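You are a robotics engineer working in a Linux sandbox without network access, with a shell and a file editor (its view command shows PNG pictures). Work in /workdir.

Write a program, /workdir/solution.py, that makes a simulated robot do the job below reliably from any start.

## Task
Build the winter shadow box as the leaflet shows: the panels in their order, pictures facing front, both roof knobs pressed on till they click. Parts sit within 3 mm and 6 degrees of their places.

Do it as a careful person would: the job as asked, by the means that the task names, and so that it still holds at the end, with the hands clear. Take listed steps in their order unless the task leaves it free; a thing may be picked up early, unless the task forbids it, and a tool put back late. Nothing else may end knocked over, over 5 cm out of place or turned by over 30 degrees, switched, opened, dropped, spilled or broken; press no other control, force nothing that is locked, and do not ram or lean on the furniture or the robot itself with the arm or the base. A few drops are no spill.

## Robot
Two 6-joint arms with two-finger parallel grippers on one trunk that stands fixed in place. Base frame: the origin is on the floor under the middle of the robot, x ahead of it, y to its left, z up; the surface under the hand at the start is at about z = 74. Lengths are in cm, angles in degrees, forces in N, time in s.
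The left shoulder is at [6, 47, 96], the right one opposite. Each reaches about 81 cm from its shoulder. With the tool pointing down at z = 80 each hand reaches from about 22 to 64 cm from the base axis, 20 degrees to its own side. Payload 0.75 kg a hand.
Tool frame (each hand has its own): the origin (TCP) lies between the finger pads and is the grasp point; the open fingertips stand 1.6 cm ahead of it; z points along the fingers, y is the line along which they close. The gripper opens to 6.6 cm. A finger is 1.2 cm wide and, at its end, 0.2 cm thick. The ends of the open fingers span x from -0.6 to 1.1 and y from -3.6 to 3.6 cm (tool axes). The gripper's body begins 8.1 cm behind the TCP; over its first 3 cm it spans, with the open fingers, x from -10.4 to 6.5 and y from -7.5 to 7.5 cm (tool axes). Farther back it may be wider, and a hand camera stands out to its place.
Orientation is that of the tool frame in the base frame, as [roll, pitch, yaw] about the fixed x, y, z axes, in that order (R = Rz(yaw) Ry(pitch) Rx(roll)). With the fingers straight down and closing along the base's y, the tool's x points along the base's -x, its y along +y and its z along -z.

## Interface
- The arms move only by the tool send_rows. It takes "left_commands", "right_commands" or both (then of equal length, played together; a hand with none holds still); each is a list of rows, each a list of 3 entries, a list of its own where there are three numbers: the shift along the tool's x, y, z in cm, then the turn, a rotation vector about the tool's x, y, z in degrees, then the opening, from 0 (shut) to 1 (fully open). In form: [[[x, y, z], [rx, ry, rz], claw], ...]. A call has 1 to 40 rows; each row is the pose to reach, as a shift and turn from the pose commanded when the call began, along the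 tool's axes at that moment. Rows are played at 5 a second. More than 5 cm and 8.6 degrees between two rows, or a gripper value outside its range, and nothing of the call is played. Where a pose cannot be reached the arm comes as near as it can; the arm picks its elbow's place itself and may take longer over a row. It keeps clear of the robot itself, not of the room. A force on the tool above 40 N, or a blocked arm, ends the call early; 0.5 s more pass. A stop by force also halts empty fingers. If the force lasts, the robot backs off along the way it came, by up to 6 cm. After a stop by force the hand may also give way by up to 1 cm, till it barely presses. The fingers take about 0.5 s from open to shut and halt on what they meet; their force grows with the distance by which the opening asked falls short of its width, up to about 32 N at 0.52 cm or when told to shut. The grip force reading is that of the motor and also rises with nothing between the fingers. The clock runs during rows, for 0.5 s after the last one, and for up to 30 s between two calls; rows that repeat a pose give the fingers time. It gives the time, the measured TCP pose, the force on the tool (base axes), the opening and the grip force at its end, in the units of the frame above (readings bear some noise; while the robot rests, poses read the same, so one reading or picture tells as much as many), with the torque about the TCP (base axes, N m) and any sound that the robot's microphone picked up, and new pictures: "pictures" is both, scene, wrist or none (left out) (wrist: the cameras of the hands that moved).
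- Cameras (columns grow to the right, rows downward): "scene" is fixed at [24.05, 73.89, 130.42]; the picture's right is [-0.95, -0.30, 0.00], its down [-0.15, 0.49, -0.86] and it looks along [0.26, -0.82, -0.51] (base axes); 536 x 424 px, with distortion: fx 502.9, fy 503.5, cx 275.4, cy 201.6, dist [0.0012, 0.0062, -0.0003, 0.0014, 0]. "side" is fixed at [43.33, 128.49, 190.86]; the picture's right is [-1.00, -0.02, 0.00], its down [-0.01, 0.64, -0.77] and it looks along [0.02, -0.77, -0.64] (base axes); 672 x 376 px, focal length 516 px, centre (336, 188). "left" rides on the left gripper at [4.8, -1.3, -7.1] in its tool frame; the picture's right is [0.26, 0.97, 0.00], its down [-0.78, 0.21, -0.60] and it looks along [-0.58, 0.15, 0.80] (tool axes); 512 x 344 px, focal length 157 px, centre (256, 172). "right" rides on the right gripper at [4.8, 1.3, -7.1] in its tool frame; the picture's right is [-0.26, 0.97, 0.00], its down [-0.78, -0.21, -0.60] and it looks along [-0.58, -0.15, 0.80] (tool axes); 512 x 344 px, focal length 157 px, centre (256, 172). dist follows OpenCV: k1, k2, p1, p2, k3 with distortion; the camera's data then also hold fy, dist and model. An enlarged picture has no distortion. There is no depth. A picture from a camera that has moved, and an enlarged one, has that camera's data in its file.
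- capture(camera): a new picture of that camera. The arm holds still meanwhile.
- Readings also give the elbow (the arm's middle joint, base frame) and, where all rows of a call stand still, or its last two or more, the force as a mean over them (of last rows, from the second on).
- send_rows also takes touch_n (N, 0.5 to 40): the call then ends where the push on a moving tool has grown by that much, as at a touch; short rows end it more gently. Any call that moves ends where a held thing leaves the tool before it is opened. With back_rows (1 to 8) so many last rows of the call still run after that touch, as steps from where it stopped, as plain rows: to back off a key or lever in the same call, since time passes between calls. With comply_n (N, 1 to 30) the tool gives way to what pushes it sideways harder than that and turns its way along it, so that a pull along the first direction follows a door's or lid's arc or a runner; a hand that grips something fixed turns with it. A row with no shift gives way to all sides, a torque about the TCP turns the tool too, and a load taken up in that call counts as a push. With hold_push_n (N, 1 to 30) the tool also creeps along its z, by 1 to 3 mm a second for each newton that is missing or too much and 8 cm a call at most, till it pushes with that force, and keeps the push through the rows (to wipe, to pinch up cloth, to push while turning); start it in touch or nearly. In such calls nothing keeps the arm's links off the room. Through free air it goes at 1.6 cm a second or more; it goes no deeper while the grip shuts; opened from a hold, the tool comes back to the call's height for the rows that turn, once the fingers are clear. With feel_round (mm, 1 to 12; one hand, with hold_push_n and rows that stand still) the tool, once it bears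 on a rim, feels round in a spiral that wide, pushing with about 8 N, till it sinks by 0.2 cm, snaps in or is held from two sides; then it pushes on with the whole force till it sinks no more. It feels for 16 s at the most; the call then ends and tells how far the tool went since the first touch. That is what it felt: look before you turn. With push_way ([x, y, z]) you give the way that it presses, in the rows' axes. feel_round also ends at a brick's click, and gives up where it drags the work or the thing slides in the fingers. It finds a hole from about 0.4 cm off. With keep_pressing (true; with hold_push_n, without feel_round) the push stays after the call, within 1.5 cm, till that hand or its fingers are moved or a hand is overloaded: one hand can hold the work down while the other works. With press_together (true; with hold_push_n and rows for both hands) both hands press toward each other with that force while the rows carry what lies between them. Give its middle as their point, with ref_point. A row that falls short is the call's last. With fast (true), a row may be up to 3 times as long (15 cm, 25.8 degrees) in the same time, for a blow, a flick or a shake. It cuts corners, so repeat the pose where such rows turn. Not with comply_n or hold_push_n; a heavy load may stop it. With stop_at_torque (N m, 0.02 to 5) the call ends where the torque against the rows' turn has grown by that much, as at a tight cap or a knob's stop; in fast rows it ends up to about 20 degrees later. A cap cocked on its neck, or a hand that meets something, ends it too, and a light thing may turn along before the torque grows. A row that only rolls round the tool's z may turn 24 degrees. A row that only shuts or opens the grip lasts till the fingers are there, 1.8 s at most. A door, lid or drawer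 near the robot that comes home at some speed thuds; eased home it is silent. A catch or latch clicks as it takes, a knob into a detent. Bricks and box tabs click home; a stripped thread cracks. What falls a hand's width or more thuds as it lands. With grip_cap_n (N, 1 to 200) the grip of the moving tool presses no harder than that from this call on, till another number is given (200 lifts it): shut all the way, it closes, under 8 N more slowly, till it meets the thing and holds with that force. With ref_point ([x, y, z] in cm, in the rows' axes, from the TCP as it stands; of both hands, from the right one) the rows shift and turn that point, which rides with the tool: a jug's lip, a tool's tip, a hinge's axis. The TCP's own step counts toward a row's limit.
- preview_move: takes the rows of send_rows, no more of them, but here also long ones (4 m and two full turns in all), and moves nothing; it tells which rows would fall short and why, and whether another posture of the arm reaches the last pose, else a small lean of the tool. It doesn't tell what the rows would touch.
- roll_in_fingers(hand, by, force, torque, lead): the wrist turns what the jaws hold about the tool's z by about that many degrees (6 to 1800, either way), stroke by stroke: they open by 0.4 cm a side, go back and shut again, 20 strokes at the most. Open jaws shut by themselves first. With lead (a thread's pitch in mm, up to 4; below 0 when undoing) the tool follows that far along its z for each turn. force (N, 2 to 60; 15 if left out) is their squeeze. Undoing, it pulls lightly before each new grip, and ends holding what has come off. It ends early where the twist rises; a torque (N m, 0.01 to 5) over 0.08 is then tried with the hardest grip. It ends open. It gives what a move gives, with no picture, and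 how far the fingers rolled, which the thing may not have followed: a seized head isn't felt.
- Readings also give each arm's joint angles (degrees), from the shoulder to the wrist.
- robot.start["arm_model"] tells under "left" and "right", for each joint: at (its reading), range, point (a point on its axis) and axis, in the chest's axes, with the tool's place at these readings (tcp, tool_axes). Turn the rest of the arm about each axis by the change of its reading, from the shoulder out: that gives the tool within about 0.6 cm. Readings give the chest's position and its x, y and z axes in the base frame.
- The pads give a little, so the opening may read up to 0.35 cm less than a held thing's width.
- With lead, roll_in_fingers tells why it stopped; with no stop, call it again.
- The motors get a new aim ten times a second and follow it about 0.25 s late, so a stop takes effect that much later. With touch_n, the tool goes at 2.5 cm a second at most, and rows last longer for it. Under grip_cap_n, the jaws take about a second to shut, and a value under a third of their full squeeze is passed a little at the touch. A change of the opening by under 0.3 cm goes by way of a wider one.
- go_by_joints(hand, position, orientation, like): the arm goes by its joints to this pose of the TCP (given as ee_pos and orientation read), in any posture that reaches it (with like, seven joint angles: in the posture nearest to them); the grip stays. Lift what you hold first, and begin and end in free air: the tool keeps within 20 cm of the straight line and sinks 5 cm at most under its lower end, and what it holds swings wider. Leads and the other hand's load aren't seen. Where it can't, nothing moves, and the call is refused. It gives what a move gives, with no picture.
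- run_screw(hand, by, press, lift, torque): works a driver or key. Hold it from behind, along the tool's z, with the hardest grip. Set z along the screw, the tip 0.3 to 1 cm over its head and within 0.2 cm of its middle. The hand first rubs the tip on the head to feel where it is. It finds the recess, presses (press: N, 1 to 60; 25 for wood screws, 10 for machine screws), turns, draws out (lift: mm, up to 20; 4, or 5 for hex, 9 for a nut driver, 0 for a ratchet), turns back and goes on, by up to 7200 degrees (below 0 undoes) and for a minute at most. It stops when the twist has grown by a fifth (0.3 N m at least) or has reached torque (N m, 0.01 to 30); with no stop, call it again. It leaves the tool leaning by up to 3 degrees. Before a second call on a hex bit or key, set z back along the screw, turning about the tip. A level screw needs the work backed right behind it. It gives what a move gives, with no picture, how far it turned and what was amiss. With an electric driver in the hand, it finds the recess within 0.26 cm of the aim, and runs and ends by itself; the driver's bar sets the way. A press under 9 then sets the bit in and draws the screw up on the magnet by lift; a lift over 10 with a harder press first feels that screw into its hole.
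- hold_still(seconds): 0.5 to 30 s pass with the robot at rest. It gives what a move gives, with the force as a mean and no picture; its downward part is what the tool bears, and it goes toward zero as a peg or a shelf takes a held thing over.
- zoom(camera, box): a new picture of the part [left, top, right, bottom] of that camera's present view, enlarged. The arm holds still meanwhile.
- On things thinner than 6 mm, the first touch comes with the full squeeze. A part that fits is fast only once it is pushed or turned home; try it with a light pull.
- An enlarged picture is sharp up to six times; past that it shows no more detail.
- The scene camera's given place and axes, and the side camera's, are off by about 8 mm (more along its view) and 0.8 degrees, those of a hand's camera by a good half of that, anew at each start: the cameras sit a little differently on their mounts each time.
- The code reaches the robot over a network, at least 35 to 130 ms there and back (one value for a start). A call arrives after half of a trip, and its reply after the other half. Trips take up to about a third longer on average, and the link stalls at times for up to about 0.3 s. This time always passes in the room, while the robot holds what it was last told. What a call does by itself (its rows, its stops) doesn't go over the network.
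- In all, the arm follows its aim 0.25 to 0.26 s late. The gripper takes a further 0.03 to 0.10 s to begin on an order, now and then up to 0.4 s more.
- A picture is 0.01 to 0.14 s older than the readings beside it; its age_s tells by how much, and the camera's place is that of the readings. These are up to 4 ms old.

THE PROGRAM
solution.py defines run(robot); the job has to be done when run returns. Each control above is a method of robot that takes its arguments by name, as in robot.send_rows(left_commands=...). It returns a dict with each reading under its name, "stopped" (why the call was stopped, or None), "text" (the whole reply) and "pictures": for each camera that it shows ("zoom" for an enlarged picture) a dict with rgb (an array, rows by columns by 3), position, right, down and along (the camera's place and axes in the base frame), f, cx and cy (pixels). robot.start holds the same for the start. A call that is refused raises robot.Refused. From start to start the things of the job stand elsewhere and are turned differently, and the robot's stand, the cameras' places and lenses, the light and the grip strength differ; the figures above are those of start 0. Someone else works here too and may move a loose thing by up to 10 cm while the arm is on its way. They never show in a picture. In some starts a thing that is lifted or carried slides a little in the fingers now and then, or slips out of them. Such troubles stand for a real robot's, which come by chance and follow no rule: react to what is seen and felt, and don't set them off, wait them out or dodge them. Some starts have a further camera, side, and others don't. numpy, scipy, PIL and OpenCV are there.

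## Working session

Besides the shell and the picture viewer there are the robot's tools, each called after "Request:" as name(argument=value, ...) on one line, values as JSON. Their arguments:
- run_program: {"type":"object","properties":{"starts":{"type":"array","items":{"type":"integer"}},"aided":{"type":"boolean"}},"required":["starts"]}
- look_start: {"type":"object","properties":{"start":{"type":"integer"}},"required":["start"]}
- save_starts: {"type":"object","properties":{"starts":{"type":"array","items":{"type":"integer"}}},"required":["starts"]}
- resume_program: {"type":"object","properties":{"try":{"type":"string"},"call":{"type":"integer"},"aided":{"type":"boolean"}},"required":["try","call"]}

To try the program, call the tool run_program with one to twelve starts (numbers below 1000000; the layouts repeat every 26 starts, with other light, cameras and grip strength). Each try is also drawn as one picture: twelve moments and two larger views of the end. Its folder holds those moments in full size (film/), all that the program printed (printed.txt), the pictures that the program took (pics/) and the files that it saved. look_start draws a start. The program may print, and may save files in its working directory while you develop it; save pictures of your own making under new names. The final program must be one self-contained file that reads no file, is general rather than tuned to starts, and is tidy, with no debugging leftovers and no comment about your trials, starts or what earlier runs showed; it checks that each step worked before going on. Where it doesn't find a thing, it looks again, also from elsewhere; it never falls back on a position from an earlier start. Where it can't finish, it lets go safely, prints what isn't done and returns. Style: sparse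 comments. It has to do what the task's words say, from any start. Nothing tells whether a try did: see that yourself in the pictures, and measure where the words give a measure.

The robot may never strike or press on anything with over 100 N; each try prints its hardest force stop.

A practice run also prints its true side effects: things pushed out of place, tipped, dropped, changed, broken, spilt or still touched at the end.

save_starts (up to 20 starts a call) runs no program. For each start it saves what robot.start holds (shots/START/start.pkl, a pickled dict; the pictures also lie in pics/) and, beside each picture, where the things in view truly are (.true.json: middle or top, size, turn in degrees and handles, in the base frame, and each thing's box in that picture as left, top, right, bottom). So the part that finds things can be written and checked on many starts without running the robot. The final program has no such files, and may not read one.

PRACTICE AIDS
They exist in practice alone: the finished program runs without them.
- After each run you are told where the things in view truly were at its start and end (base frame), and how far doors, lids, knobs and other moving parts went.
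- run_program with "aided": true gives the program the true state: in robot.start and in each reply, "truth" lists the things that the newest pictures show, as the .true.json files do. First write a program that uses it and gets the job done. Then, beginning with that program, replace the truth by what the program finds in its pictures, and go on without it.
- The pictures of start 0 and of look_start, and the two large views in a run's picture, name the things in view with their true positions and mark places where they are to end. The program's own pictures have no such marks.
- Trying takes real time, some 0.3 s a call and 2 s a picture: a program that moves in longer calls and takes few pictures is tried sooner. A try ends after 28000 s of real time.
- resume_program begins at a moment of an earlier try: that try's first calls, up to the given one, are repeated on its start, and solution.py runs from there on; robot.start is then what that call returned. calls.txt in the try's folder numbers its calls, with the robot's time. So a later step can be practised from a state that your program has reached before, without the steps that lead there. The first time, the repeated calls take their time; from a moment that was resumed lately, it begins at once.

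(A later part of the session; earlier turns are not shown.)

```bash
cd /workdir && cat src/a_base.py src/b_shapes.py src/d_arm.py
```

```text
import contextlib
import functools
import itertools
import math

import cv2
import numpy as np
from scipy import ndimage, optimize, spatial
from scipy.spatial.transform import Rotation

X, Y, Z = np.eye(3)
SIDE = {"left": 1, "right": -1}


def unit(v):
    v = np.asarray(v, float)
    return v / (np.linalg.norm(v, axis=-1, keepdims=True) + 1e-12)


def rot(axis, deg):
    return cv2.Rodrigues(unit(axis) * math.radians(deg))[0]


def rotvec(R):
    return Rotation.from_matrix(R).as_rotvec()


def pose(p=(0, 0, 0), R=None):
    T = np.eye(4)
    T[:3, 3] = p
    if R is not None:
        T[:3, :3] = R
    return T


def inv(T):
    return pose(-T[:3, :3].T @ T[:3, 3], T[:3, :3].T)


def apply(T, pts):
    return np.asarray(pts, float) @ T[:3, :3].T + T[:3, 3]


def step(v):
    """The pose made of a shift v[:3] and a rotation vector v[3:]."""
    return pose(v[:3], cv2.Rodrigues(np.asarray(v[3:], float))[0])


def twist(T):
    return np.r_[T[:3, 3], rotvec(T[:3, :3])]


def shifted(T, d):
    return pose(T[:3, 3] + np.asarray(d, float), T[:3, :3])


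def apart(A, B):
    """Distance (cm) and angle (degrees) between two poses."""
    v = twist(inv(A) @ B)
    return np.linalg.norm(v[:3]), math.degrees(np.linalg.norm(v[3:]))


def between(A, B, s):
    return A @ step(s * twist(inv(A) @ B))


def yaw_of(T):
    return math.degrees(math.atan2(T[1, 0], T[0, 0]))


def wrap(deg):
    return (deg + 180) % 360 - 180


# ---------------------------------------------------------------- shapes (cm)

STEP, OUTLINE, GAP, LINE = range(4)

# ln(red / green), ln(blue / green), the tolerance of each, and the range of brightness
COLOURS = {
    "wood": (0.21, -0.38, 0.16, 0.16, 25, 300), "brass": (0.22, -0.75, 0.3, 0.5, 25, 300), "mat": (0.0, 0.01, 0.16, 0.16, 10, 190),
    "finger": (0.05, -0.05, 0.4, 0.4, 0, 105), "wax": (0.05, -0.09, 0.13, 0.15, 70, 300), "flame": (0.3, -0.75, 0.22, 0.28, 55, 300),
    "knob": (0.85, -0.08, 0.2, 0.42, 20, 300), "sky": (-0.28, 0.45, 0.14, 0.14, 10, 190), "mountain": (0.25, 0.29, 0.13, 0.13, 10, 210),
    "tower": (-0.5, -0.06, 0.14, 0.14, 10, 210), "cottage": (0.85, -0.02, 0.2, 0.2, 10, 210), "fir": (-0.33, -0.33, 0.14, 0.14, 10, 190),
    "snowman": (0.05, -0.08, 0.12, 0.12, 70, 300), "arch": (0.24, -0.72, 0.13, 0.13, 30, 300),
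}
PAINTS, PALETTE = list(COLOURS), np.array(list(COLOURS.values()), np.float32)
PANELS = ["sky", "mountain", "tower", "cottage", "fir", "snowman", "arch"]
TAWNY, PALE = np.isin(PAINTS, ("wood", "brass")), np.isin(PAINTS, ("wax", "snowman"))


def likeness(rgb, paint):
    """From 0 to 1: how well colours agree with a paint, in any light."""
    r0, b0, dr, db, low, high = np.moveaxis(PALETTE[paint], -1, 0)
    log = np.log(rgb + 4)
    r, b, grey = log[..., 0] - log[..., 1], log[..., 2] - log[..., 1], rgb.mean(-1)
    vivid = np.clip((r * r0 + b * b0) / (r0 * r0 + b0 * b0), 0.65, 1.5)
    miss = ((r - vivid * r0) / dr) ** 2 + ((b - vivid * b0) / db) ** 2
    return np.clip(np.minimum(grey - low, high - grey) / 30 + 1, 0, 1) / (1 + miss * miss)


class Shape:
    """A thing's edges, to be matched in pictures, and its convex solids."""

    def __init__(self, convex=False, blur=0.03):
        self.edges, self.solids, self.corners = [], [], []
        self.convex, self.blur = convex, blur

    def edge(self, a, b, n1, n2, paint, kind=STEP, out=None):
        out = np.add(n1, n2) if out is None else out
        self.edges.append(np.r_[a, b, n1, n2, out, PAINTS.index(paint), kind])

    def solid(self, lo, hi):
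        self.hull([(x, y, z) for x in (lo[0], hi[0]) for y in (lo[1], hi[1]) for z in (lo[2], hi[2])])

    def hull(self, pts):
        """A solid from eight corners, ordered as those of a box."""
        pts, planes = np.array(pts, float), []
        for i, j, k in ((0, 1, 2), (4, 5, 6), (0, 1, 4), (2, 3, 6), (0, 2, 4), (1, 3, 5)):
            n = unit(np.cross(pts[j] - pts[i], pts[k] - pts[i]))
            n *= np.sign(n @ (pts[i] - pts.mean(0)))
            planes.append(np.r_[n, -(pts @ n).max()])
        self.solids.append(planes)
        self.corners.append(pts)

    def column(self, r, height):
        for a in np.arange(4) * 45:
            self.hull(np.array([(x, y, z) for x in (-r, r) for y in (-0.4 * r, 0.4 * r) for z in (0, height)]) @ rot(Z, a))

    def box(self, lo, hi, paint, radius=0.0, foot=True, kind=STEP):
        lo, hi, E = np.minimum(lo, hi), np.maximum(lo, hi), np.eye(3)
        self.solid(lo + 0.3 * radius, hi - 0.3 * radius)
        mid, half = (lo + hi) / 2, (hi - lo) / 2 - radius
        turns = np.radians(np.linspace(0, 90, 4 if radius else 2))
        for i, j, k in ((0, 1, 2), (1, 2, 0), (2, 0, 1)):
            for u in (E[j], -E[j]):
                for v in (E[k], -E[k]):
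                    if not foot and (u + v)[2] < 0:
                        continue
                    fan = [u * math.cos(t) + v * math.sin(t) for t in turns]
                    for n1, n2 in zip(fan, fan[1:]):
                        c = mid + half * (u + v) + radius * unit(n1 + n2)
                        self.edge(c - half * E[i], c + half * E[i], n1, n2, paint, OUTLINE if radius else kind)

    def lathe(self, x, y, profile, paint, n=32):
        """An upright round body from its (radius, height) profile, foot first."""
        def at(a, r, z):
            return np.array([x + r * math.cos(a), y + r * math.sin(a), z])

        d = np.diff(profile, axis=0)
        slopes = [(0, -1)] + [tuple(unit((dz, -dr))) for dr, dz in d] + [(0, 1)]
        h = math.pi / n
        for a in np.arange(n) * 2 * h:
            for i, (r, z) in enumerate(profile):
                n1, n2 = (at(a, *s) - (x, y, 0) for s in slopes[i:i + 2])
                self.edge(at(a - h, r, z), at(a + h, r, z), n1, n2, paint, OUTLINE)
                if i + 1 < len(profile):
                    n1, n2 = (at(a + s, *slopes[i + 1]) - (x, y, 0) for s in (-h, h))
                    self.edge(at(a, r, z), at(a, *profile[i + 1]), n1, n2, paint, OUTLINE)

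    def circle(self, x, y, z, r, paint, kind, inward=False, n=32):
        for a in np.arange(n) * 2 * math.pi / n:
            u, t = np.array([math.cos(a), math.sin(a), 0]), np.array([-math.sin(a), math.cos(a), 0])
            c, out = np.array([x, y, z]) + r * u, -u if inward else u
            e = t * r * math.pi / n
            self.edge(c - e, c + e, Z, Z if kind == GAP else out, paint, kind, out)

    def done(self):
        self.edges = np.array(self.edges).reshape(-1, 17)
        self.solids, self.corners = np.array(self.solids), np.array(self.corners)
        self.skin = np.concatenate([skin(c) for c in self.corners])
        return self


def skin(corners, spacing=0.8):
    """Points all over a solid given by its eight corners."""
    counts = [int(np.linalg.norm(corners[i] - corners[0]) / spacing) + 2 for i in (4, 2, 1)]
    u = np.stack(np.meshgrid(*(np.linspace(0, 1, n) for n in counts)), -1).reshape(-1, 3)
    u = u[((u == 0) | (u == 1)).any(1)]
    w = np.stack([1 - u, u], -1)
    return np.einsum("na,nb,nc,abcd->nd", w[:, 0], w[:, 1], w[:, 2], corners.reshape(2, 2, 2, 3))


def domed(r, z0, z1, rim):
    t = np.radians(np.linspace(0, 90, 5))
    return [(r, z0)] + list(zip(r - rim + rim * np.cos(t), z1 - rim + rim * np.sin(t)))


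# The frame's y runs from its front to its back; every thing's z starts at its underside.
FLOOR, WALL_TOP, RING_TOP, PEG_TOP, MAT_TOP = 1.8, 11.9, 2.28, 13.52, 0.6
GROOVES = -2.6 + 1.8 * np.arange(3, -4, -1)
RINGS, PEGS = [(-4, 6.5), (4, 6.5)], [(-7.1, -2.6), (7.1, -2.6)]
SLOTS = [(-17.2, y) for y in (-10, -3, 4, 11)] + [(17.2, y) for y in (-3, 4, 11)]
ROOF_THICK, HANDLE_TOP, KNOB_TOP, PANEL_TOP = 0.45, 2.29, 1.95, 10.0


def frame_shape():
    s, top, slit, flare = Shape(), WALL_TOP, 0.165, 0.465
    s.box((-8, -9.2, 0.18), (8, 9.2, FLOOR), "wood", 0.19)
    for k in (1, -1):
        rib, wall, n = 5.9 * k, 6.5 * k, -k * X
        s.box((wall, -9, FLOOR), (7.7 * k, 3.8, top), "wood", foot=False)
        s.edges = [e for e in s.edges if not np.allclose((e[0], e[3]), wall)]
        s.solid((rib, -8.9, FLOOR), (wall, 3.7, top - 0.5))
        for y in GROOVES:
            for d in (1, -1):
                slope = unit(Z - d * Y)
                s.edge((rib, y + d * slit, FLOOR), (rib, y + d * slit, top - 0.5), n, n, "wood", GAP, -d * Y)
                s.edge((rib, y + d * flare, top), (wall, y + d * flare, top), Z, slope, "wood")
                s.edge((rib, y + d * slit, top - 0.5), (rib, y + d * flare, top), n, slope, "wood")
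            s.edge((wall, y - flare, top), (wall, y + flare, top), Z, n, "wood")
        for y0, y1 in zip(GROOVES[1:], GROOVES):
            s.edge((rib, y0 + flare, top), (rib, y1 - flare, top), Z, n, "wood")
        for x, facing in ((rib, n), (7.7 * k, -n)):
            s.edge((x, -9, FLOOR), (x, 3.8, FLOOR), facing, facing, "wood", STEP, -Z)
        for y, facing in ((-9, -Y), (3.8, Y)):
            s.edge((rib, y, FLOOR), (rib, y, top - 0.5), n, facing, "wood")
    for x, y in PEGS:
        s.lathe(x, y, [(0.3, top), (0.3, PEG_TOP - 0.2), (0.17, PEG_TOP)], "wood", 16)
        s.circle(x, y, PEG_TOP, 0.17, "wood", STEP, n=8)
        s.solid((x - 0.2, y - 0.2, top), (x + 0.2, y + 0.2, PEG_TOP - 0.1))
    for x, y in RINGS:
        s.circle(x, y, RING_TOP, 2.26, "brass", STEP)
        s.circle(x, y, RING_TOP, 1.91, "brass", STEP, True)
    return s.done()


def board_shape():
    s = Shape()
    s.box((-38.5, -15, -MAT_TOP), (38.5, 15, 0), "mat", kind=OUTLINE)
    s.solids, s.corners = [], []
    for x, y in SLOTS:
        for d in (1, -1):
            s.box((x - RAIL[0], y + d * RAIL[1], 0), (x + RAIL[0], y + d * RAIL[2], RAIL[3]), "wood", 0.1, foot=False)
    for x in np.arange(-37.5, 38):
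        s.edge((x, -14, 0), (x, 14, 0), Z, Z, "mat", LINE, X)
    for y in range(-14, 15):
        s.edge((-37.5, y, 0), (37.5, y, 0), Z, Z, "mat", LINE, Y)
    return s.done()


RAIL = (5, 0.22, 1.02, 1.6)


def panel_shape(paint):
    s = Shape(convex=True)
    s.box((-6.4, -0.15, 0), (6.4, 0.15, PANEL_TOP), paint, kind=OUTLINE)
    return s.done()


def roof_shape():
    s = Shape()
    s.box((-8, -6.6, 0), (8, 6.6, ROOF_THICK), "wood")
    s.box((-2.8, -0.75, ROOF_THICK), (2.8, 0.75, HANDLE_TOP), "wood", 0.3, foot=False)
    for x, _ in PEGS:
        s.circle(x, 0, ROOF_THICK, 0.37, "wood", GAP, True, 16)
    return s.done()


def light_shape():
    s = Shape(convex=True)
    s.lathe(0, 0, [(1.85, 0), (1.85, 1.66)], "wax")
    s.lathe(0, 0, [(0.36, 1.96), (0.43, 2.36), (0.39, 2.76), (0.23, 3.26), (0.08, 3.56)], "flame", 12)
    s.column(1.85, 1.66)
    s.solid((-0.3, -0.3, 1.66), (0.3, 0.3, 3.6))
    return s.done()


def knob_shape():
    s = Shape(convex=True)
    s.lathe(0, 0, domed(0.9, 0, KNOB_TOP, 0.6), "knob")
    s.column(0.9, KNOB_TOP - 0.1)
    return s.done()


@functools.lru_cache(None)
def gripper_shape(gap, side):
    s = Shape(blur=0.2)
    sections = [(1.6, -0.1, 0.9, 0, 0.25), (-2.4, -1.55, 1.9, 0.3, 1.95), (-4.6, -2.4, 3.1, 0.45, 2.55), (-8.1, -2.7, 2.6, 0.55, 2.7)]
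    for k in (1, -1):
        for pair in zip(sections, sections[1:]):
            s.hull([(p[i], k * (gap / 2 + p[j]), p[0]) for i in (1, 2) for j in (3, 4) for p in pair])
        tip, heel, back = (np.array([x, k * (gap / 2 + y), 1.6]) for x, y in ((0.9, 0), (-0.07, 0), (0.9, 0.23)))
        s.edge(back, back + 2.2 * np.array([0.21, 0.434 * k, -1]), X, -X, "finger", OUTLINE, X + k * Y + Z)
        s.edge(tip, heel, X, -X, "finger", OUTLINE, 0.3 * Z - k * Y)
        s.edge(heel, heel + 4 * np.array([-0.362, 0.1 * k, -1]), X, -X, "finger", OUTLINE, -k * Y)
    s.solid((-2.5, -7.6, -10.4), (2.5, 7.6, -8.1))
    s.solid((2.5, -1.3 * side - 1.3, -9.8), (6.8, -1.3 * side + 1.3, -7.2))
    s.solid((-11, -2.3, -15.2), (-3, 2.3, -10.7))
    s.solid((-3.7, -3.3, -23), (3.3, 3.3, -10.4))
    return s.done()


# ---------------------------------------------------------------- the arms

UPPER, FORE, HAND = 30.58, 30.0, 19.97
LIMITS = np.radians([[-170, -150, 14, -120, 8, -172], [170, -9.2, 158, 120, 124, 172]])
GIVE = 1 / np.repeat([10500, 2500], 3)  # of each joint, in radians per N cm
FLANGE = np.array([-Z, Y, X]).T


def turned(i, a):
    c, s = math.cos(a), math.sin(a)
    return np.array(([[1, 0, 0], [0, c, -s], [0, s, c]], [[c, 0, s], [0, 1, 0], [-s, 0, c]], [[c, -s, 0], [s, c, 0], [0, 0, 1]])[i])


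def links(shoulder, q):
    """The tool's pose, and a point on each joint's axis and that axis."""
    R, p, points, axes = np.eye(3), shoulder, [], []
    for i, a, length in zip((2, 1, 1, 0, 1, 0), q, (0, UPPER, FORE, 0, HAND, 0)):
        points.append(p)
        axes.append(R[:, i])
        R = R @ turned(i, a)
        p = p + length * R[:, 0]
    return pose(p, R @ FLANGE), np.array(points), np.array(axes)


def joints_for(shoulder, T, near):
    """The joint angles for a tool pose, nearest to the given ones; None if out of reach."""
    w = T[:3, 3] - HAND * T[:3, 2] - shoulder
    d = np.linalg.norm(w)
    if not 10 < d < UPPER + FORE:
        return None
    bend = math.acos((d * d - UPPER ** 2 - FORE ** 2) / (2 * UPPER * FORE))
    lift = math.asin(w[2] / d) + math.asin(FORE * math.sin(bend) / d)
    az = math.atan2(w[1], w[0])
    M = (turned(2, az) @ turned(1, bend - lift)).T @ T[:3, :3] @ FLANGE.T
    pitch, options = math.acos(np.clip(M[0, 0], -1, 1)), []
    for s in (1, -1):
        q = np.array([az, -lift, bend, math.atan2(s * M[1, 0], -s * M[2, 0]), s * pitch, math.atan2(s * M[0, 1], s * M[0, 2])])
        options.append(near + (q - near + math.pi) % (2 * math.pi) - math.pi)
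    return min(options, key=lambda q: np.abs(q - near).sum())


def jacobian(shoulder, q):
    """The tool's twist, in its own axes, for a turn of each joint."""
    T, points, axes = links(shoulder, q)
    return np.vstack([(np.cross(axes, T[:3, 3] - points) @ T[:3, :3]).T, (axes @ T[:3, :3]).T])


def tool_reading(reply, name):
    return pose(reply[name + "_ee_pos"], Rotation.from_euler("xyz", reply[name + "_orientation"], degrees=True).as_matrix())


def camera_pose(pic):
    u, _, v = np.linalg.svd(np.c_[pic["right"], pic["down"], pic["along"]])
    return pose(pic["position"], u @ v)


class Trouble(Exception):
    """A step did not work."""


class Arm(Node):
    """An arm. As a node it is the true tool pose: the joints' readings with unknown offsets, and some slack."""

    SLACK = spread(0.12, 0.2)

    def __init__(self, robot, name, belief):
        super().__init__(name, belief.room_for(12))
        belief.nodes.append(self)
        start, self.side = robot.start, SIDE[name]
        self.robot, self.belief, self.known, self.held, self.both = robot, belief, True, None, [self]
        self.shoulder = start["chest position"] + np.array(start["arm_model"][name]["point"][1])
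        self.offset, self.slack, self.q = np.zeros(6), np.zeros(6), None
        self.mount, self.mount_readings = np.eye(4), 0
        belief.loosen(self, np.r_[np.radians([1, 1.3, 1.3, 1.8, 1.5, 1.5]), self.SLACK])
        self.read(start)
        self.aim, self.grip = tool_reading(start, name), 1.0
        # A joint rests behind its command: by lag[0] when driven down, by lag[1] when driven up.
        self.lag, self.way = np.radians([[-0.2, -1.7, -0.6, -0.3, -0.5, -0.3], [0.2, -0.1, 0.1, 0.3, 0.1, 0.3]]), np.zeros(6)
        self.lead, self.goal, self.heard = np.zeros(6), self.q, ""
        self.lens = start["pictures"][name]
        self.camera = belief.add(name + " camera")
        belief.put(self.camera, self.mount, spread((0.3, 0.3, 0.8), 0.45), self)

    def refresh(self):
        self.T = links(self.shoulder, self.q + self.offset)[0] @ step(self.slack)
        self.basis = np.hstack([jacobian(self.shoulder, self.q + self.offset), np.eye(6)])

    def commit(self, delta):
        T = self.local(delta)
        self.offset = self.offset + delta[self.cols[:6]]
        self.slack = twist(inv(links(self.shoulder, self.q + self.offset)[0]) @ T)
        self.refresh()

    def read(self, reply):
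        a, s = reply[self.name + "_joint angles"], self.side
        self.reply, self.gap = reply, reply[self.name + "_finger_gap"]
        self.force = np.array(reply.get(self.name + "_mean force", reply[self.name + "_force"]))
        self.shape = gripper_shape(round(max(self.gap, 0), 2), s)
        T = tool_reading(reply, self.name)
        self.follow(T, np.radians([-s * a[0], a[1] - 78.7, a[3] - 11.3, -s * a[4], a[5], -s * a[6]]))
        if self.name in (reply.get("pictures") or {}):
            self.mount_readings += 1
            self.mount = between(self.mount, inv(T) @ camera_pose(reply["pictures"][self.name]), 1 / self.mount_readings)

    def follow(self, T, q):
        """Take in a reading of the tool's pose, with joint angles near it."""
        miss, weight = twist(inv(links(self.shoulder, q)[0]) @ T), 1 / spread(0.005, 0.03)
        J = jacobian(self.shoulder, q) * weight[:, None]
        q = q + np.linalg.solve(J.T @ J + np.eye(6) / math.radians(0.1) ** 2, J.T @ (miss * weight))
        moved = 0 if self.q is None else np.abs(q - self.q).sum()
        if moved > 0.002:
            keep, cols = math.exp(-moved), self.cols[6:]
            self.slack = self.slack * keep
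            self.belief.P[cols] *= keep
            self.belief.P[:, cols] *= keep
            self.belief.P[cols, cols] += (1 - keep ** 2) * self.SLACK ** 2 + spread(0.008, 0.03) ** 2
        self.q = q
        self.refresh()

    def pose_at(self, q):
        return links(self.shoulder, q + self.offset)[0] @ step(self.slack)

    def joints(self, T, near=None, spare=0.0):
        """The readings at which the tool truly has this pose, or None; spare keeps that many degrees off the limits."""
        near = np.array([-0.7 * self.side, -1, 1, 0, 1, 0]) if near is None else near
        q = joints_for(self.shoulder, T @ inv(step(self.slack)), near + self.offset)
        if q is None:
            return None
        q, spare = q - self.offset, math.radians(spare)
        return q if (q > LIMITS[0] + spare).all() and (q < LIMITS[1] - spare).all() else None

    def play(self, path, hold=1, learn=True, ease=99, onward=False, **options):
        """Drive the joints through a list of readings, making up for their lag; tells why it stopped early."""
        aims, q = [self.aim], self.goal if onward else self.q
        for goal in path:
            self.way = np.clip(self.way + (goal - q) / 0.0012, -1, 1)
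            self.goal = q = goal
            lead, before = self.lag.mean(0) + self.way * np.diff(self.lag, axis=0)[0] / 2, self.lead
            aim, last, self.lead = links(self.shoulder, q + lead)[0], aims[-1], lead
            n = int(max(*np.divide(apart(last, aim), (4.6, 8)), np.degrees(np.abs(lead - before)).max() / ease)) + 1
            aims += [between(last, aim, (i + 1) / n) for i in range(n)]
        aims = aims[1:] + aims[-1:] * hold
        while aims:
            part, aims = aims[:40], aims[40:]
            rows = [twist(inv(self.aim) @ T) for T in part]
            rows = [[v[:3].tolist(), np.degrees(v[3:]).tolist(), float(self.grip)] for v in rows]
            reply = self.robot.send_rows(**{self.name + "_commands": rows}, **options)
            for arm in self.both:
                arm.read(reply)
            self.heard += " %s" % reply.get("heard", "")
            if reply["stopped"]:
                self.aim, self.goal = tool_reading(reply, self.name), self.q
                return reply["stopped"]
            self.aim = part[-1]
        if learn and len(path):
            surprise = np.clip(self.q - q, -0.03, 0.03) * (0.8, 0.9, 0.8, 0.5, 0.5, 0.4)
            self.lag -= surprise * np.clip(0.8 + 0.2 * np.outer((-1, 1), self.way), 0, 1)
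            self.lag[1] = np.maximum(self.lag[1], self.lag[0] + 0.002)
        return None

    def line(self, goals, pace, q):
        """Readings along straight lines from q through tool poses."""
        path, T = [], self.pose_at(q)
        for goal in goals:
            n = int(max(np.divide(apart(T, goal), (pace, 2.5 * pace)))) + 1
            for i in range(n):
                q = self.joints(between(T, goal, (i + 1) / n), q)
                if q is None:
                    raise Trouble("the %s arm cannot reach" % self.name)
                path.append(q)
            T = goal
        return path

    def glide(self, *goals, pace=1.5, **options):
        return self.play(self.line(goals, pace, self.q), **options)

    def sneak(self, T):
        """Come to a pose from just above it, each joint slowly and from one side, so that friction leaves it as expected."""
        high, q = (self.line([P], 99, self.q)[-1] for P in (shifted(T, Z), T))
        d = np.where(q > high, 1, -1) * np.maximum(np.abs(q - high), math.radians(0.35))
        self.glide(self.pose_at(q - d), pace=1, hold=0, learn=False)
        return self.play([q - d * s for s in np.linspace(1, 0, 7)[1:]], ease=0.3)

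    def go_on(self, *goals, pace=0.25):
        """Go on from the last goal without correcting for where the arm has got to, as into a touch."""
        return self.play(self.line(goals, pace, self.goal), learn=False, onward=True)

    def descend(self, cm, pace=0.25):
        return self.go_on(shifted(self.pose_at(self.goal), -cm * Z), pace=pace)

    def bear(self, T, newtons):
        """Aim at a pose, and past it in such a way that the tool pushes straight down if it is held there."""
        q = self.line([T], 99, self.goal)[-1]
        q = q - newtons * GIVE * (T[2, :3] @ jacobian(self.shoulder, q)[:3])
        return self.play(list(np.linspace(self.goal, q, 4)[1:]), learn=False, onward=True)

    def relax(self):
        """Stop pushing."""
        self.play([self.q], learn=False)

    def swing(self, corners, pace=3.0):
        """Move by the joints through a list of readings, starting and ending gently."""
        qs = np.array([self.q] + list(corners))
        qs = np.concatenate([np.linspace(a, b, 12) for a, b in zip(qs, qs[1:])])
        Ts = [self.pose_at(q) for q in qs]
        steps = [max(np.divide(apart(A, B), (pace, 2.2 * pace))) + 1e-6 for A, B in zip(Ts, Ts[1:])]
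        along = np.cumsum([0] + steps)
        n = int(along[-1]) + 3
        speed = np.minimum(np.minimum(np.arange(n) + 1, n - np.arange(n)), 3)
        at = np.cumsum(speed) / speed.sum() * along[-1]
        return self.play(list(np.array([np.interp(at, along, j) for j in qs.T]).T))

    def clicked(self):
        """Whether the last thing heard was a catch taking."""
        return max(self.heard.rfind("snap"), self.heard.rfind("click")) > self.heard.rfind("pop")

    def feel(self):
        if self.held and self.gap < 0.06:
            raise Trouble("the %s has slipped from the fingers" % self.held.name)

    def fingers(self, gap, **options):
        self.grip = min(1.0, gap / 6.6)
        return self.play([], hold=3, **options)
```

```bash
cd /workdir && sed -n 1,330p src/f_job.py
```

```text
# ---------------------------------------------------------------- grips

class Grip:
    """One way to hold a thing: the tool's pose in the thing's axes as the jaws meet it, and once they are snug."""

    def __init__(self, cost, point, heading, tilt, gap, askew=0):
        self.cost, self.gap, self.askew, self.kind = cost, gap, askew, self
        self.snug = tips_at(point, rot(Z, heading + 180) @ rot(Y, tilt) @ DOWN)
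        pivot = pose(point - 0.6 * rot(Z, heading)[:, 0])
        self.tool = pivot @ pose(R=rot(Z, askew)) @ inv(pivot) @ self.snug


def panel_grips():
    """By the top bar; a panel beyond that reach is taken by its corner, with the jaws askew."""
    grips = []
    for heading, side in ((0, -1), (180, 1)):
        grips += [Grip(abs(tilt - 35) / 20 + abs(x - 1.5) / 3, (side * x, 0, 9.05), heading, tilt, 3)
                  for tilt in range(20, 71, 5) for x in (0, 1.5, 3, 4.2)]
        grips += [Grip(2 + abs(tilt - 55) / 20 + (askew / 15) ** 2, (side * 5.3, 0, 8.1), heading, tilt, 3.4, askew)
                  for tilt in range(45, 71, 5) for askew in range(-48, 49, 4)]
    return grips


def round_grips(height, gap):
    """From any side; at the end of the arm's reach the fingertips may stay a little short of the middle."""
    grips = []
    for tilt, short in [(t, 0) for t in (0, 8, -8, 16, -16, 25, -25, 35, -35, 45, -45, -52, -58)] + [(t, 0.1 * gap) for t in (45, -52, -58)]:
        for heading in range(0, 360, 10):
            point = rot(Z, heading) @ (-short * np.sign(tilt), 0, height + 0.5 * abs(math.sin(math.radians(tilt))))
            grips.append(Grip(abs(tilt) / 10 + 0.5 * (tilt < 0) + 10 * short, point, heading, tilt, gap))
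            grips[-1].kind = tilt
    return grips


def roof_grips():
    return [Grip(abs(tilt - 10) / 15 + cost, (0, 0, 0.9 + 0.6 * abs(math.sin(math.radians(tilt)))), heading, tilt, gap)
            for heading, gap, cost in ((0, 4.2, 0), (180, 4.2, 0), (90, 6.6, 2.5), (270, 6.6, 2.5)) for tilt in range(-55, 56, 5)]


def tamp_grips(height, headings):
    return [Grip(abs(tilt) / 10, (0, 0, height), heading, tilt, 0) for heading in headings for tilt in range(-32, 33, 8)]


def frame_grips():
    return [Grip(abs(tilt - 15) / 30 + abs(y + 2.6) / 2, (x, y, 8), heading, tilt, 4.6)
            for x in (-6.8, 6.8) for y in (-6.2, -4.4, -2.6, -0.8, 1) for heading in (90, 270) for tilt in range(-45, 46, 15)]


def strain(q):
    """How awkward a posture is; a stretched arm feels its own friction as a large force."""
    bend, roll, pitch = np.degrees(q[2:5])
    spare = np.degrees(np.minimum(q - LIMITS[0], LIMITS[1] - q)).min()
    return (np.maximum([(52 - bend) / 12, (35 - pitch) / 12, (abs(roll) - 60) / 30, (6 - spare) / 1.5], 0) ** 2).sum()


def backed(T, cm):
    """A tool pose drawn back and up."""
    return shifted(T, cm * unit(Z - T[:3, 2]))


def turns(point, count):
    return [pose(point, rot(Z, 360 * i / count)) for i in range(count)]


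def box_round(middle, half):
    return np.add(middle, np.multiply(half, [(x, y, z) for x in (-1, 1) for y in (-1, 1) for z in (-1, 1)]))


# ---------------------------------------------------------------- taking and putting

class Hands(Finder):

    def __init__(self, robot):
        super().__init__(robot)
        self.rests = {}

    def fits(self, arm, T, gap, pts, margin, lift=5):
        """Whether the hand can come down to a pose, and leave it again."""
        shape = gripper_shape(gap, arm.side)
        return (all(arm.joints(P, spare=1) is not None for P in (T, backed(T, lift))) and self.room(shape, T, pts[:0]) > 0.5
                and all(self.room(shape, backed(T, cm), pts, False) > margin for cm in (0, lift / 3, lift)))

    def choose(self, thing, grips, use):
        """The best arm and grip; use(arm, grip) tells the added cost of working with them, or None."""
        W, options, costs = thing.world(), [], {}
        own = apply(W, thing.shape.skin)
        for arm in self.arms:
            pts = self.obstacles(arm, [self.other(arm), thing])
            for grip in grips:
                q = arm.joints(W @ grip.tool, spare=1)
                if q is not None:
                    options.append((grip.cost + strain(q), arm, grip, pts))
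        best, least = None, np.inf
        for cost, arm, grip, pts in sorted(options, key=lambda o: o[0]):
            if cost >= least:
                break
            if (arm, grip.kind) not in costs:
                costs[arm, grip.kind] = use(arm, grip)
            more, T = costs[arm, grip.kind], W @ grip.tool
            if more is not None and cost + more < least and self.fits(arm, T, grip.gap, pts, 0.5) and self.fits(arm, T, grip.gap, own, 0.2):
                best, least = (arm, grip), cost + more
        note("choose", thing.name, best and (best[0].name, round(least, 1), best[1].tool[:3, 3], best[1].tool[:3, 2], best[1].askew, np.degrees(best[0].joints(W @ best[1].tool)).round()))
        return best

    def landing(self, arm, thing, tool, gap, parent, places):
        """Of the places, the easiest at which to set down a thing held so: (cost, place)."""
        pts, options = self.obstacles(arm, [self.other(arm), thing]), []
        for place in places:
            qs = [arm.joints(parent.world() @ shifted(place, (0, 0, up)) @ tool, spare=5) for up in (0, 5)]
            if all(q is not None for q in qs):
                options.append((max(map(strain, qs)) + 0.3 * abs(qs[0][5]), place))
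        for margin, penalty in ((1.0, 0), (0.3, 2)):
            for cost, place in sorted(options, key=lambda o: o[0]):
                T = parent.world() @ place @ tool
                high = pts[pts[:, 2] > apply(T, TIPS)[2]]
                if self.fits(arm, T, gap, high, margin) and self.fits(arm, shifted(T, (0, 0, 3)), gap, high, margin):
                    return cost + penalty, place
        return None, None

    def reach(self, thing, arm, grip):
        """Bring the fingers to a grip on a thing, looking at it on the way."""
        self.aside(self.other(arm))
        arm.grip, was = grip.gap / 6.6, thing.world()
        self.travel(arm, backed(was @ grip.tool, 8 if thing is self.frame else 5.5))
        self.sight(arm, thing)
        if not self.fits(arm, thing.world() @ grip.tool, grip.gap, self.obstacles(arm, [thing]), 0.2):
            raise Trouble("the %s cannot be gripped as planned" % thing.name)
        if apart(was, thing.world())[0] > 1.5:
            arm.glide(backed(thing.world() @ grip.tool, 5.5))
        arm.glide(backed(thing.world() @ grip.tool, 2.4), pace=1)
        self.sight(arm, thing)
        goal = thing.world() @ grip.tool
        arm.glide(backed(goal, 1), pace=0.8)
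        for _ in range(4):
            arm.glide(goal, pace=0.25, ease=0.4)
            off = np.linalg.norm(apply(arm.T, TIPS) - apply(goal, TIPS))
            if off < 0.17:
                break
        note("reach", thing.name, apply(arm.T, TIPS) - apply(goal, TIPS))
        if off > 0.6:
            raise Trouble("the fingers do not get round the %s" % thing.name)

    def take(self, thing, arm, grip):
        self.reach(thing, arm, grip)
        held = inv(grip.snug) @ grip.tool @ inv(arm.T) @ thing.world()
        held[1, 3] = inv(grip.snug)[1, 3]
        arm.fingers(0)
        note("gap", arm.gap, arm.force, arm.reply[arm.name + "_gripper_force"])
        if arm.gap < 0.06:
            arm.fingers(grip.gap)
            raise Trouble("the fingers have missed the %s" % thing.name)
        self.rests[thing] = [(thing.parent, thing.T)]
        self.belief.put(thing, held, spread(0.15, 1.5), arm)
        arm.held = thing

    def rise(self, arm, spare):
        """Lift what an arm holds straight up until it is that far above all that is round it."""
        thing, start, pts = arm.held, arm.T, self.obstacles(arm, self.arms)
        own = apply(thing.world(), thing.shape.skin)
        near = spatial.cKDTree(own[:, :2]).query(pts[:, :2])[0] < 0.7
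        up = max(pts[near, 2].max(initial=0), self.ground(own).max() + 1) + spare - own[:, 2].min()
        for extra in np.arange(0, 4, 0.7):
            if arm.T[2, 3] > start[2, 3] + up - 0.4:
                return
            arm.glide(shifted(start, (0, 0, up + extra)), pace=0.4, learn=False)
            note("rise", round(up, 1), arm.T[:3, 3] - start[:3, 3], arm.force, arm.gap)
            arm.feel()
        raise Trouble("the %s does not come up" % thing.name)

    def fetch(self, thing, grips, use):
        """Have a thing in a hand, clear of where it stood; gives the arm, or None if no grip will do."""
        for arm in self.arms:
            if arm.held is thing:
                return arm
        if thing in self.sought:
            self.find(thing)
        choice = self.choose(thing, grips, use)
        if not choice:
            return None
        arm, grip = choice
        self.take(thing, arm, grip)
        self.rise(arm, 3.8 if grip.askew else 1.6)
        if grip.askew:
            self.slide(arm, 0.5 + abs(grip.askew) / 22)
            self.look(arm, corners_of(thing), 2)
            self.slide(arm, 1.5)
            note("snug", arm.gap, twist(grip.snug @ thing.T) * np.r_[1, 1, 1, 57, 57, 57])
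        return arm

    def let_go(self, arm, gap):
        arm.relax()
        arm.fingers(gap)
        arm.held = None
        self.withdraw(arm)

    def withdraw(self, arm):
        ways = [backed(arm.T, cm) for cm in (2, 4, 6)]
        arm.glide(*itertools.takewhile(lambda T: arm.joints(T, arm.q) is not None, ways), pace=1, learn=False)

    def set_down(self, arm, place):
        """Put what an arm holds on the table."""
        thing = arm.held
        self.travel(arm, self.table.T @ shifted(place, (0, 0, 4)) @ inv(thing.T))
        self.slide(arm)
        self.look(arm, corners_of(thing), 2)
        goal = self.table.T @ place @ inv(thing.T)
        arm.glide(shifted(goal, (0, 0, 1)), pace=1)
        arm.go_on(shifted(goal, (0, 0, -0.3)))
        arm.feel()
        self.lay(thing, *thing.world()[:2, 3], yaw_of(thing.world()), 0.5, 3)
        self.let_go(arm, min(6.6, arm.gap + 2))

    def free_spot(self, arm, thing, keep_off):
        pts, size = np.concatenate([self.obstacles(None, [thing]), keep_off])[:, :2], np.ptp(thing.shape.skin[:, 0])
        spots = [np.array([x, y * arm.side]) for x in (31, 28, 34) if x + size / 2 < 39 or x == 28 for y in (24, 28, 32, 20, 36, 40, 44)]
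        return turns((*max(spots, key=lambda p: min(7 + size / 2, np.linalg.norm(pts - p, axis=1).min())), 0), 24)

    def park(self, thing, grips, keep_off):
        """Move a thing to a free spot within easy reach."""
        def landing(arm, tool, gap, up=0):
            return self.landing(arm, thing, tool, gap, self.table, [shifted(T, up * Z) for T in self.free_spot(arm, thing, keep_off)])

        arm = self.fetch(thing, grips, lambda arm, grip: landing(arm, grip.snug, grip.gap)[0])
        for up in (0, 0.4, 0.8) if arm else ():
            place = landing(arm, inv(thing.T), round(min(6.6, arm.gap + 2), 1), up)[1]
            if place is not None:
                self.set_down(arm, place)
                return self.sight(arm, thing)
        raise Trouble("the %s cannot be reached" % thing.name)

    def tamp(self, thing, grips, cm, newtons):
        """Press a thing down with shut fingers; tells whether it clicked."""
        choice = self.choose(thing, grips, lambda arm, grip: 0)
        if not choice:
            raise Trouble("the %s cannot be pressed down" % thing.name)
        self.reach(thing, *choice)
        arm = choice[0]
        arm.heard = ""
        self.press(arm, cm, newtons)
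        self.withdraw(arm)
        self.belief.loosen(thing, spread((0.05, 0.02, 0.7), 1))
        return arm.clicked()

    def press(self, arm, cm, newtons):
        """Go straight down by at most cm, or to a click, pushing up to that hard where it does not give."""
        line, floor, push = arm.pose_at(arm.goal), arm.T[2, 3] - cm, 0
        while push <= newtons and arm.T[2, 3] > floor and not arm.clicked():
            height = arm.T[2, 3]
            stopped = arm.bear(pose((*line[:2, 3], height - 0.35), line[:3, :3]), push)
            note("press", push, arm.T[:3, 3] - line[:3, 3], arm.force, arm.heard)
            if stopped or np.linalg.norm((arm.T - line)[:2, 3]) > 0.8:
                break
            push += 3 * (arm.T[2, 3] > height - 0.15)
        arm.relax()
        arm.feel()

    # ------------------------------------------------------------ working at the frame

    def watch(self, arm, at, angles):
        """Bring the other hand's camera to where it sees a point of the frame."""
        watcher, at = self.other(arm), apply(self.frame.world(), at)
        pts, shape = self.obstacles(watcher), gripper_shape(6.6, watcher.side)
        for (turn, rise), far in ((a, f) for a in angles + ((0, 35), (0, 55)) for f in (25, 29, 34)):
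            way = rot(Z, -watcher.side * turn) @ rot(X, watcher.side * rise) @ (watcher.side * Y)
            T = self.viewpoint(at, at + far * way)
            q = watcher.joints(T, spare=3)
            if q is not None and q[2] > 0.7 and self.room(shape, T, pts) > 2.6:
                watcher.grip = 1.0
                note("watch", turn, rise, far)
                if apart(watcher.T, T)[0] > 2:
                    self.travel(watcher, T)
                return
        raise Trouble("no place to watch from")

    def slide(self, arm, much=1.0):
        """Allow that a held thing has slid in the fingers."""
        self.belief.loosen(arm.held, much * spread((0.35, 0.03, 0.35), (0.4, 3, 0.4)), inv(arm.held.T) @ pose(TIPS))

    def check(self, arm, thing, pts):
        """Look at a thing at the frame with the other hand's camera and with the arm's own."""
        for doubt in (0.1, 0.6, 1.8):
            self.belief.loosen(self.frame, spread((doubt, doubt, 0), (0, 0, 3 * doubt)))
            if arm.held:
                self.slide(arm, 0.9 + doubt)
            elif doubt > 0.1:
                self.belief.loosen(thing, spread(doubt / 2, 3 * doubt))
            other, own = (self.look(a, apply(self.frame.world(), pts), 1 + doubt) for a in (self.other(arm), arm))
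            if self.frame in other and (thing in other or doubt > 1 and thing in own):
                return
        if self.frame not in other:
            self.sought.append(self.frame)
        elif not arm.held:
            self.sought.append(thing)
        raise Trouble("the %s is not to be seen at the frame" % thing.name)

    def miss(self, thing, place, keys):
        return apply(inv(self.frame.world()) @ thing.world(), keys) - apply(place, keys)

    def holding(self, arm, place):
        """The tool pose that has the held thing at a place in the frame's axes."""
        return self.frame.world() @ place @ inv(arm.held.T)

    def align(self, arm, place, keys, within):
        """Hold a thing at a place, its key points within that much; tells whether it was seen from near enough to go on."""
        before = self.miss(arm.held, place, keys)
        near = (np.abs(before) < (0.8, 0.8, 1.2)).all()
        if before[:, 2].min() < -0.2:
            arm.glide(shifted(arm.T, (0, 0, 1 - before[:, 2].min())), pace=0.5, learn=False)
        for move in range(5 if near else 1):
            arm.sneak(self.holding(arm, place))
            arm.feel()
            if (np.abs(self.miss(arm.held, place, keys)) < np.multiply(within, 1 + move / 4)).all():
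                break
        note("align", move, before.ravel(), '->', self.miss(arm.held, place, keys).ravel())
        return near

    def sink(self, arm, place, meet, keys, within, pts, newtons):
        """Lower a held thing until it is in the ring or on the pegs that it meets at a height above its place."""
        arm.heard = ""
        for _ in range(10):
            self.check(arm, arm.held, pts)
            miss = self.miss(arm.held, place, keys)
            note("sink", miss.ravel(), truly(self, arm.held), truly(self, self.frame))
            if miss[:, 2].max() < 0.55 * meet and np.abs(miss[:, :2]).max() < 0.3:
                return
            if self.align(arm, shifted(place, (0, 0, meet + 0.35)), keys, (within, within, 0.15)):
                arm.descend(0.65)
                note("sunk", self.miss(arm.held, place, keys).ravel(), arm.force)
```

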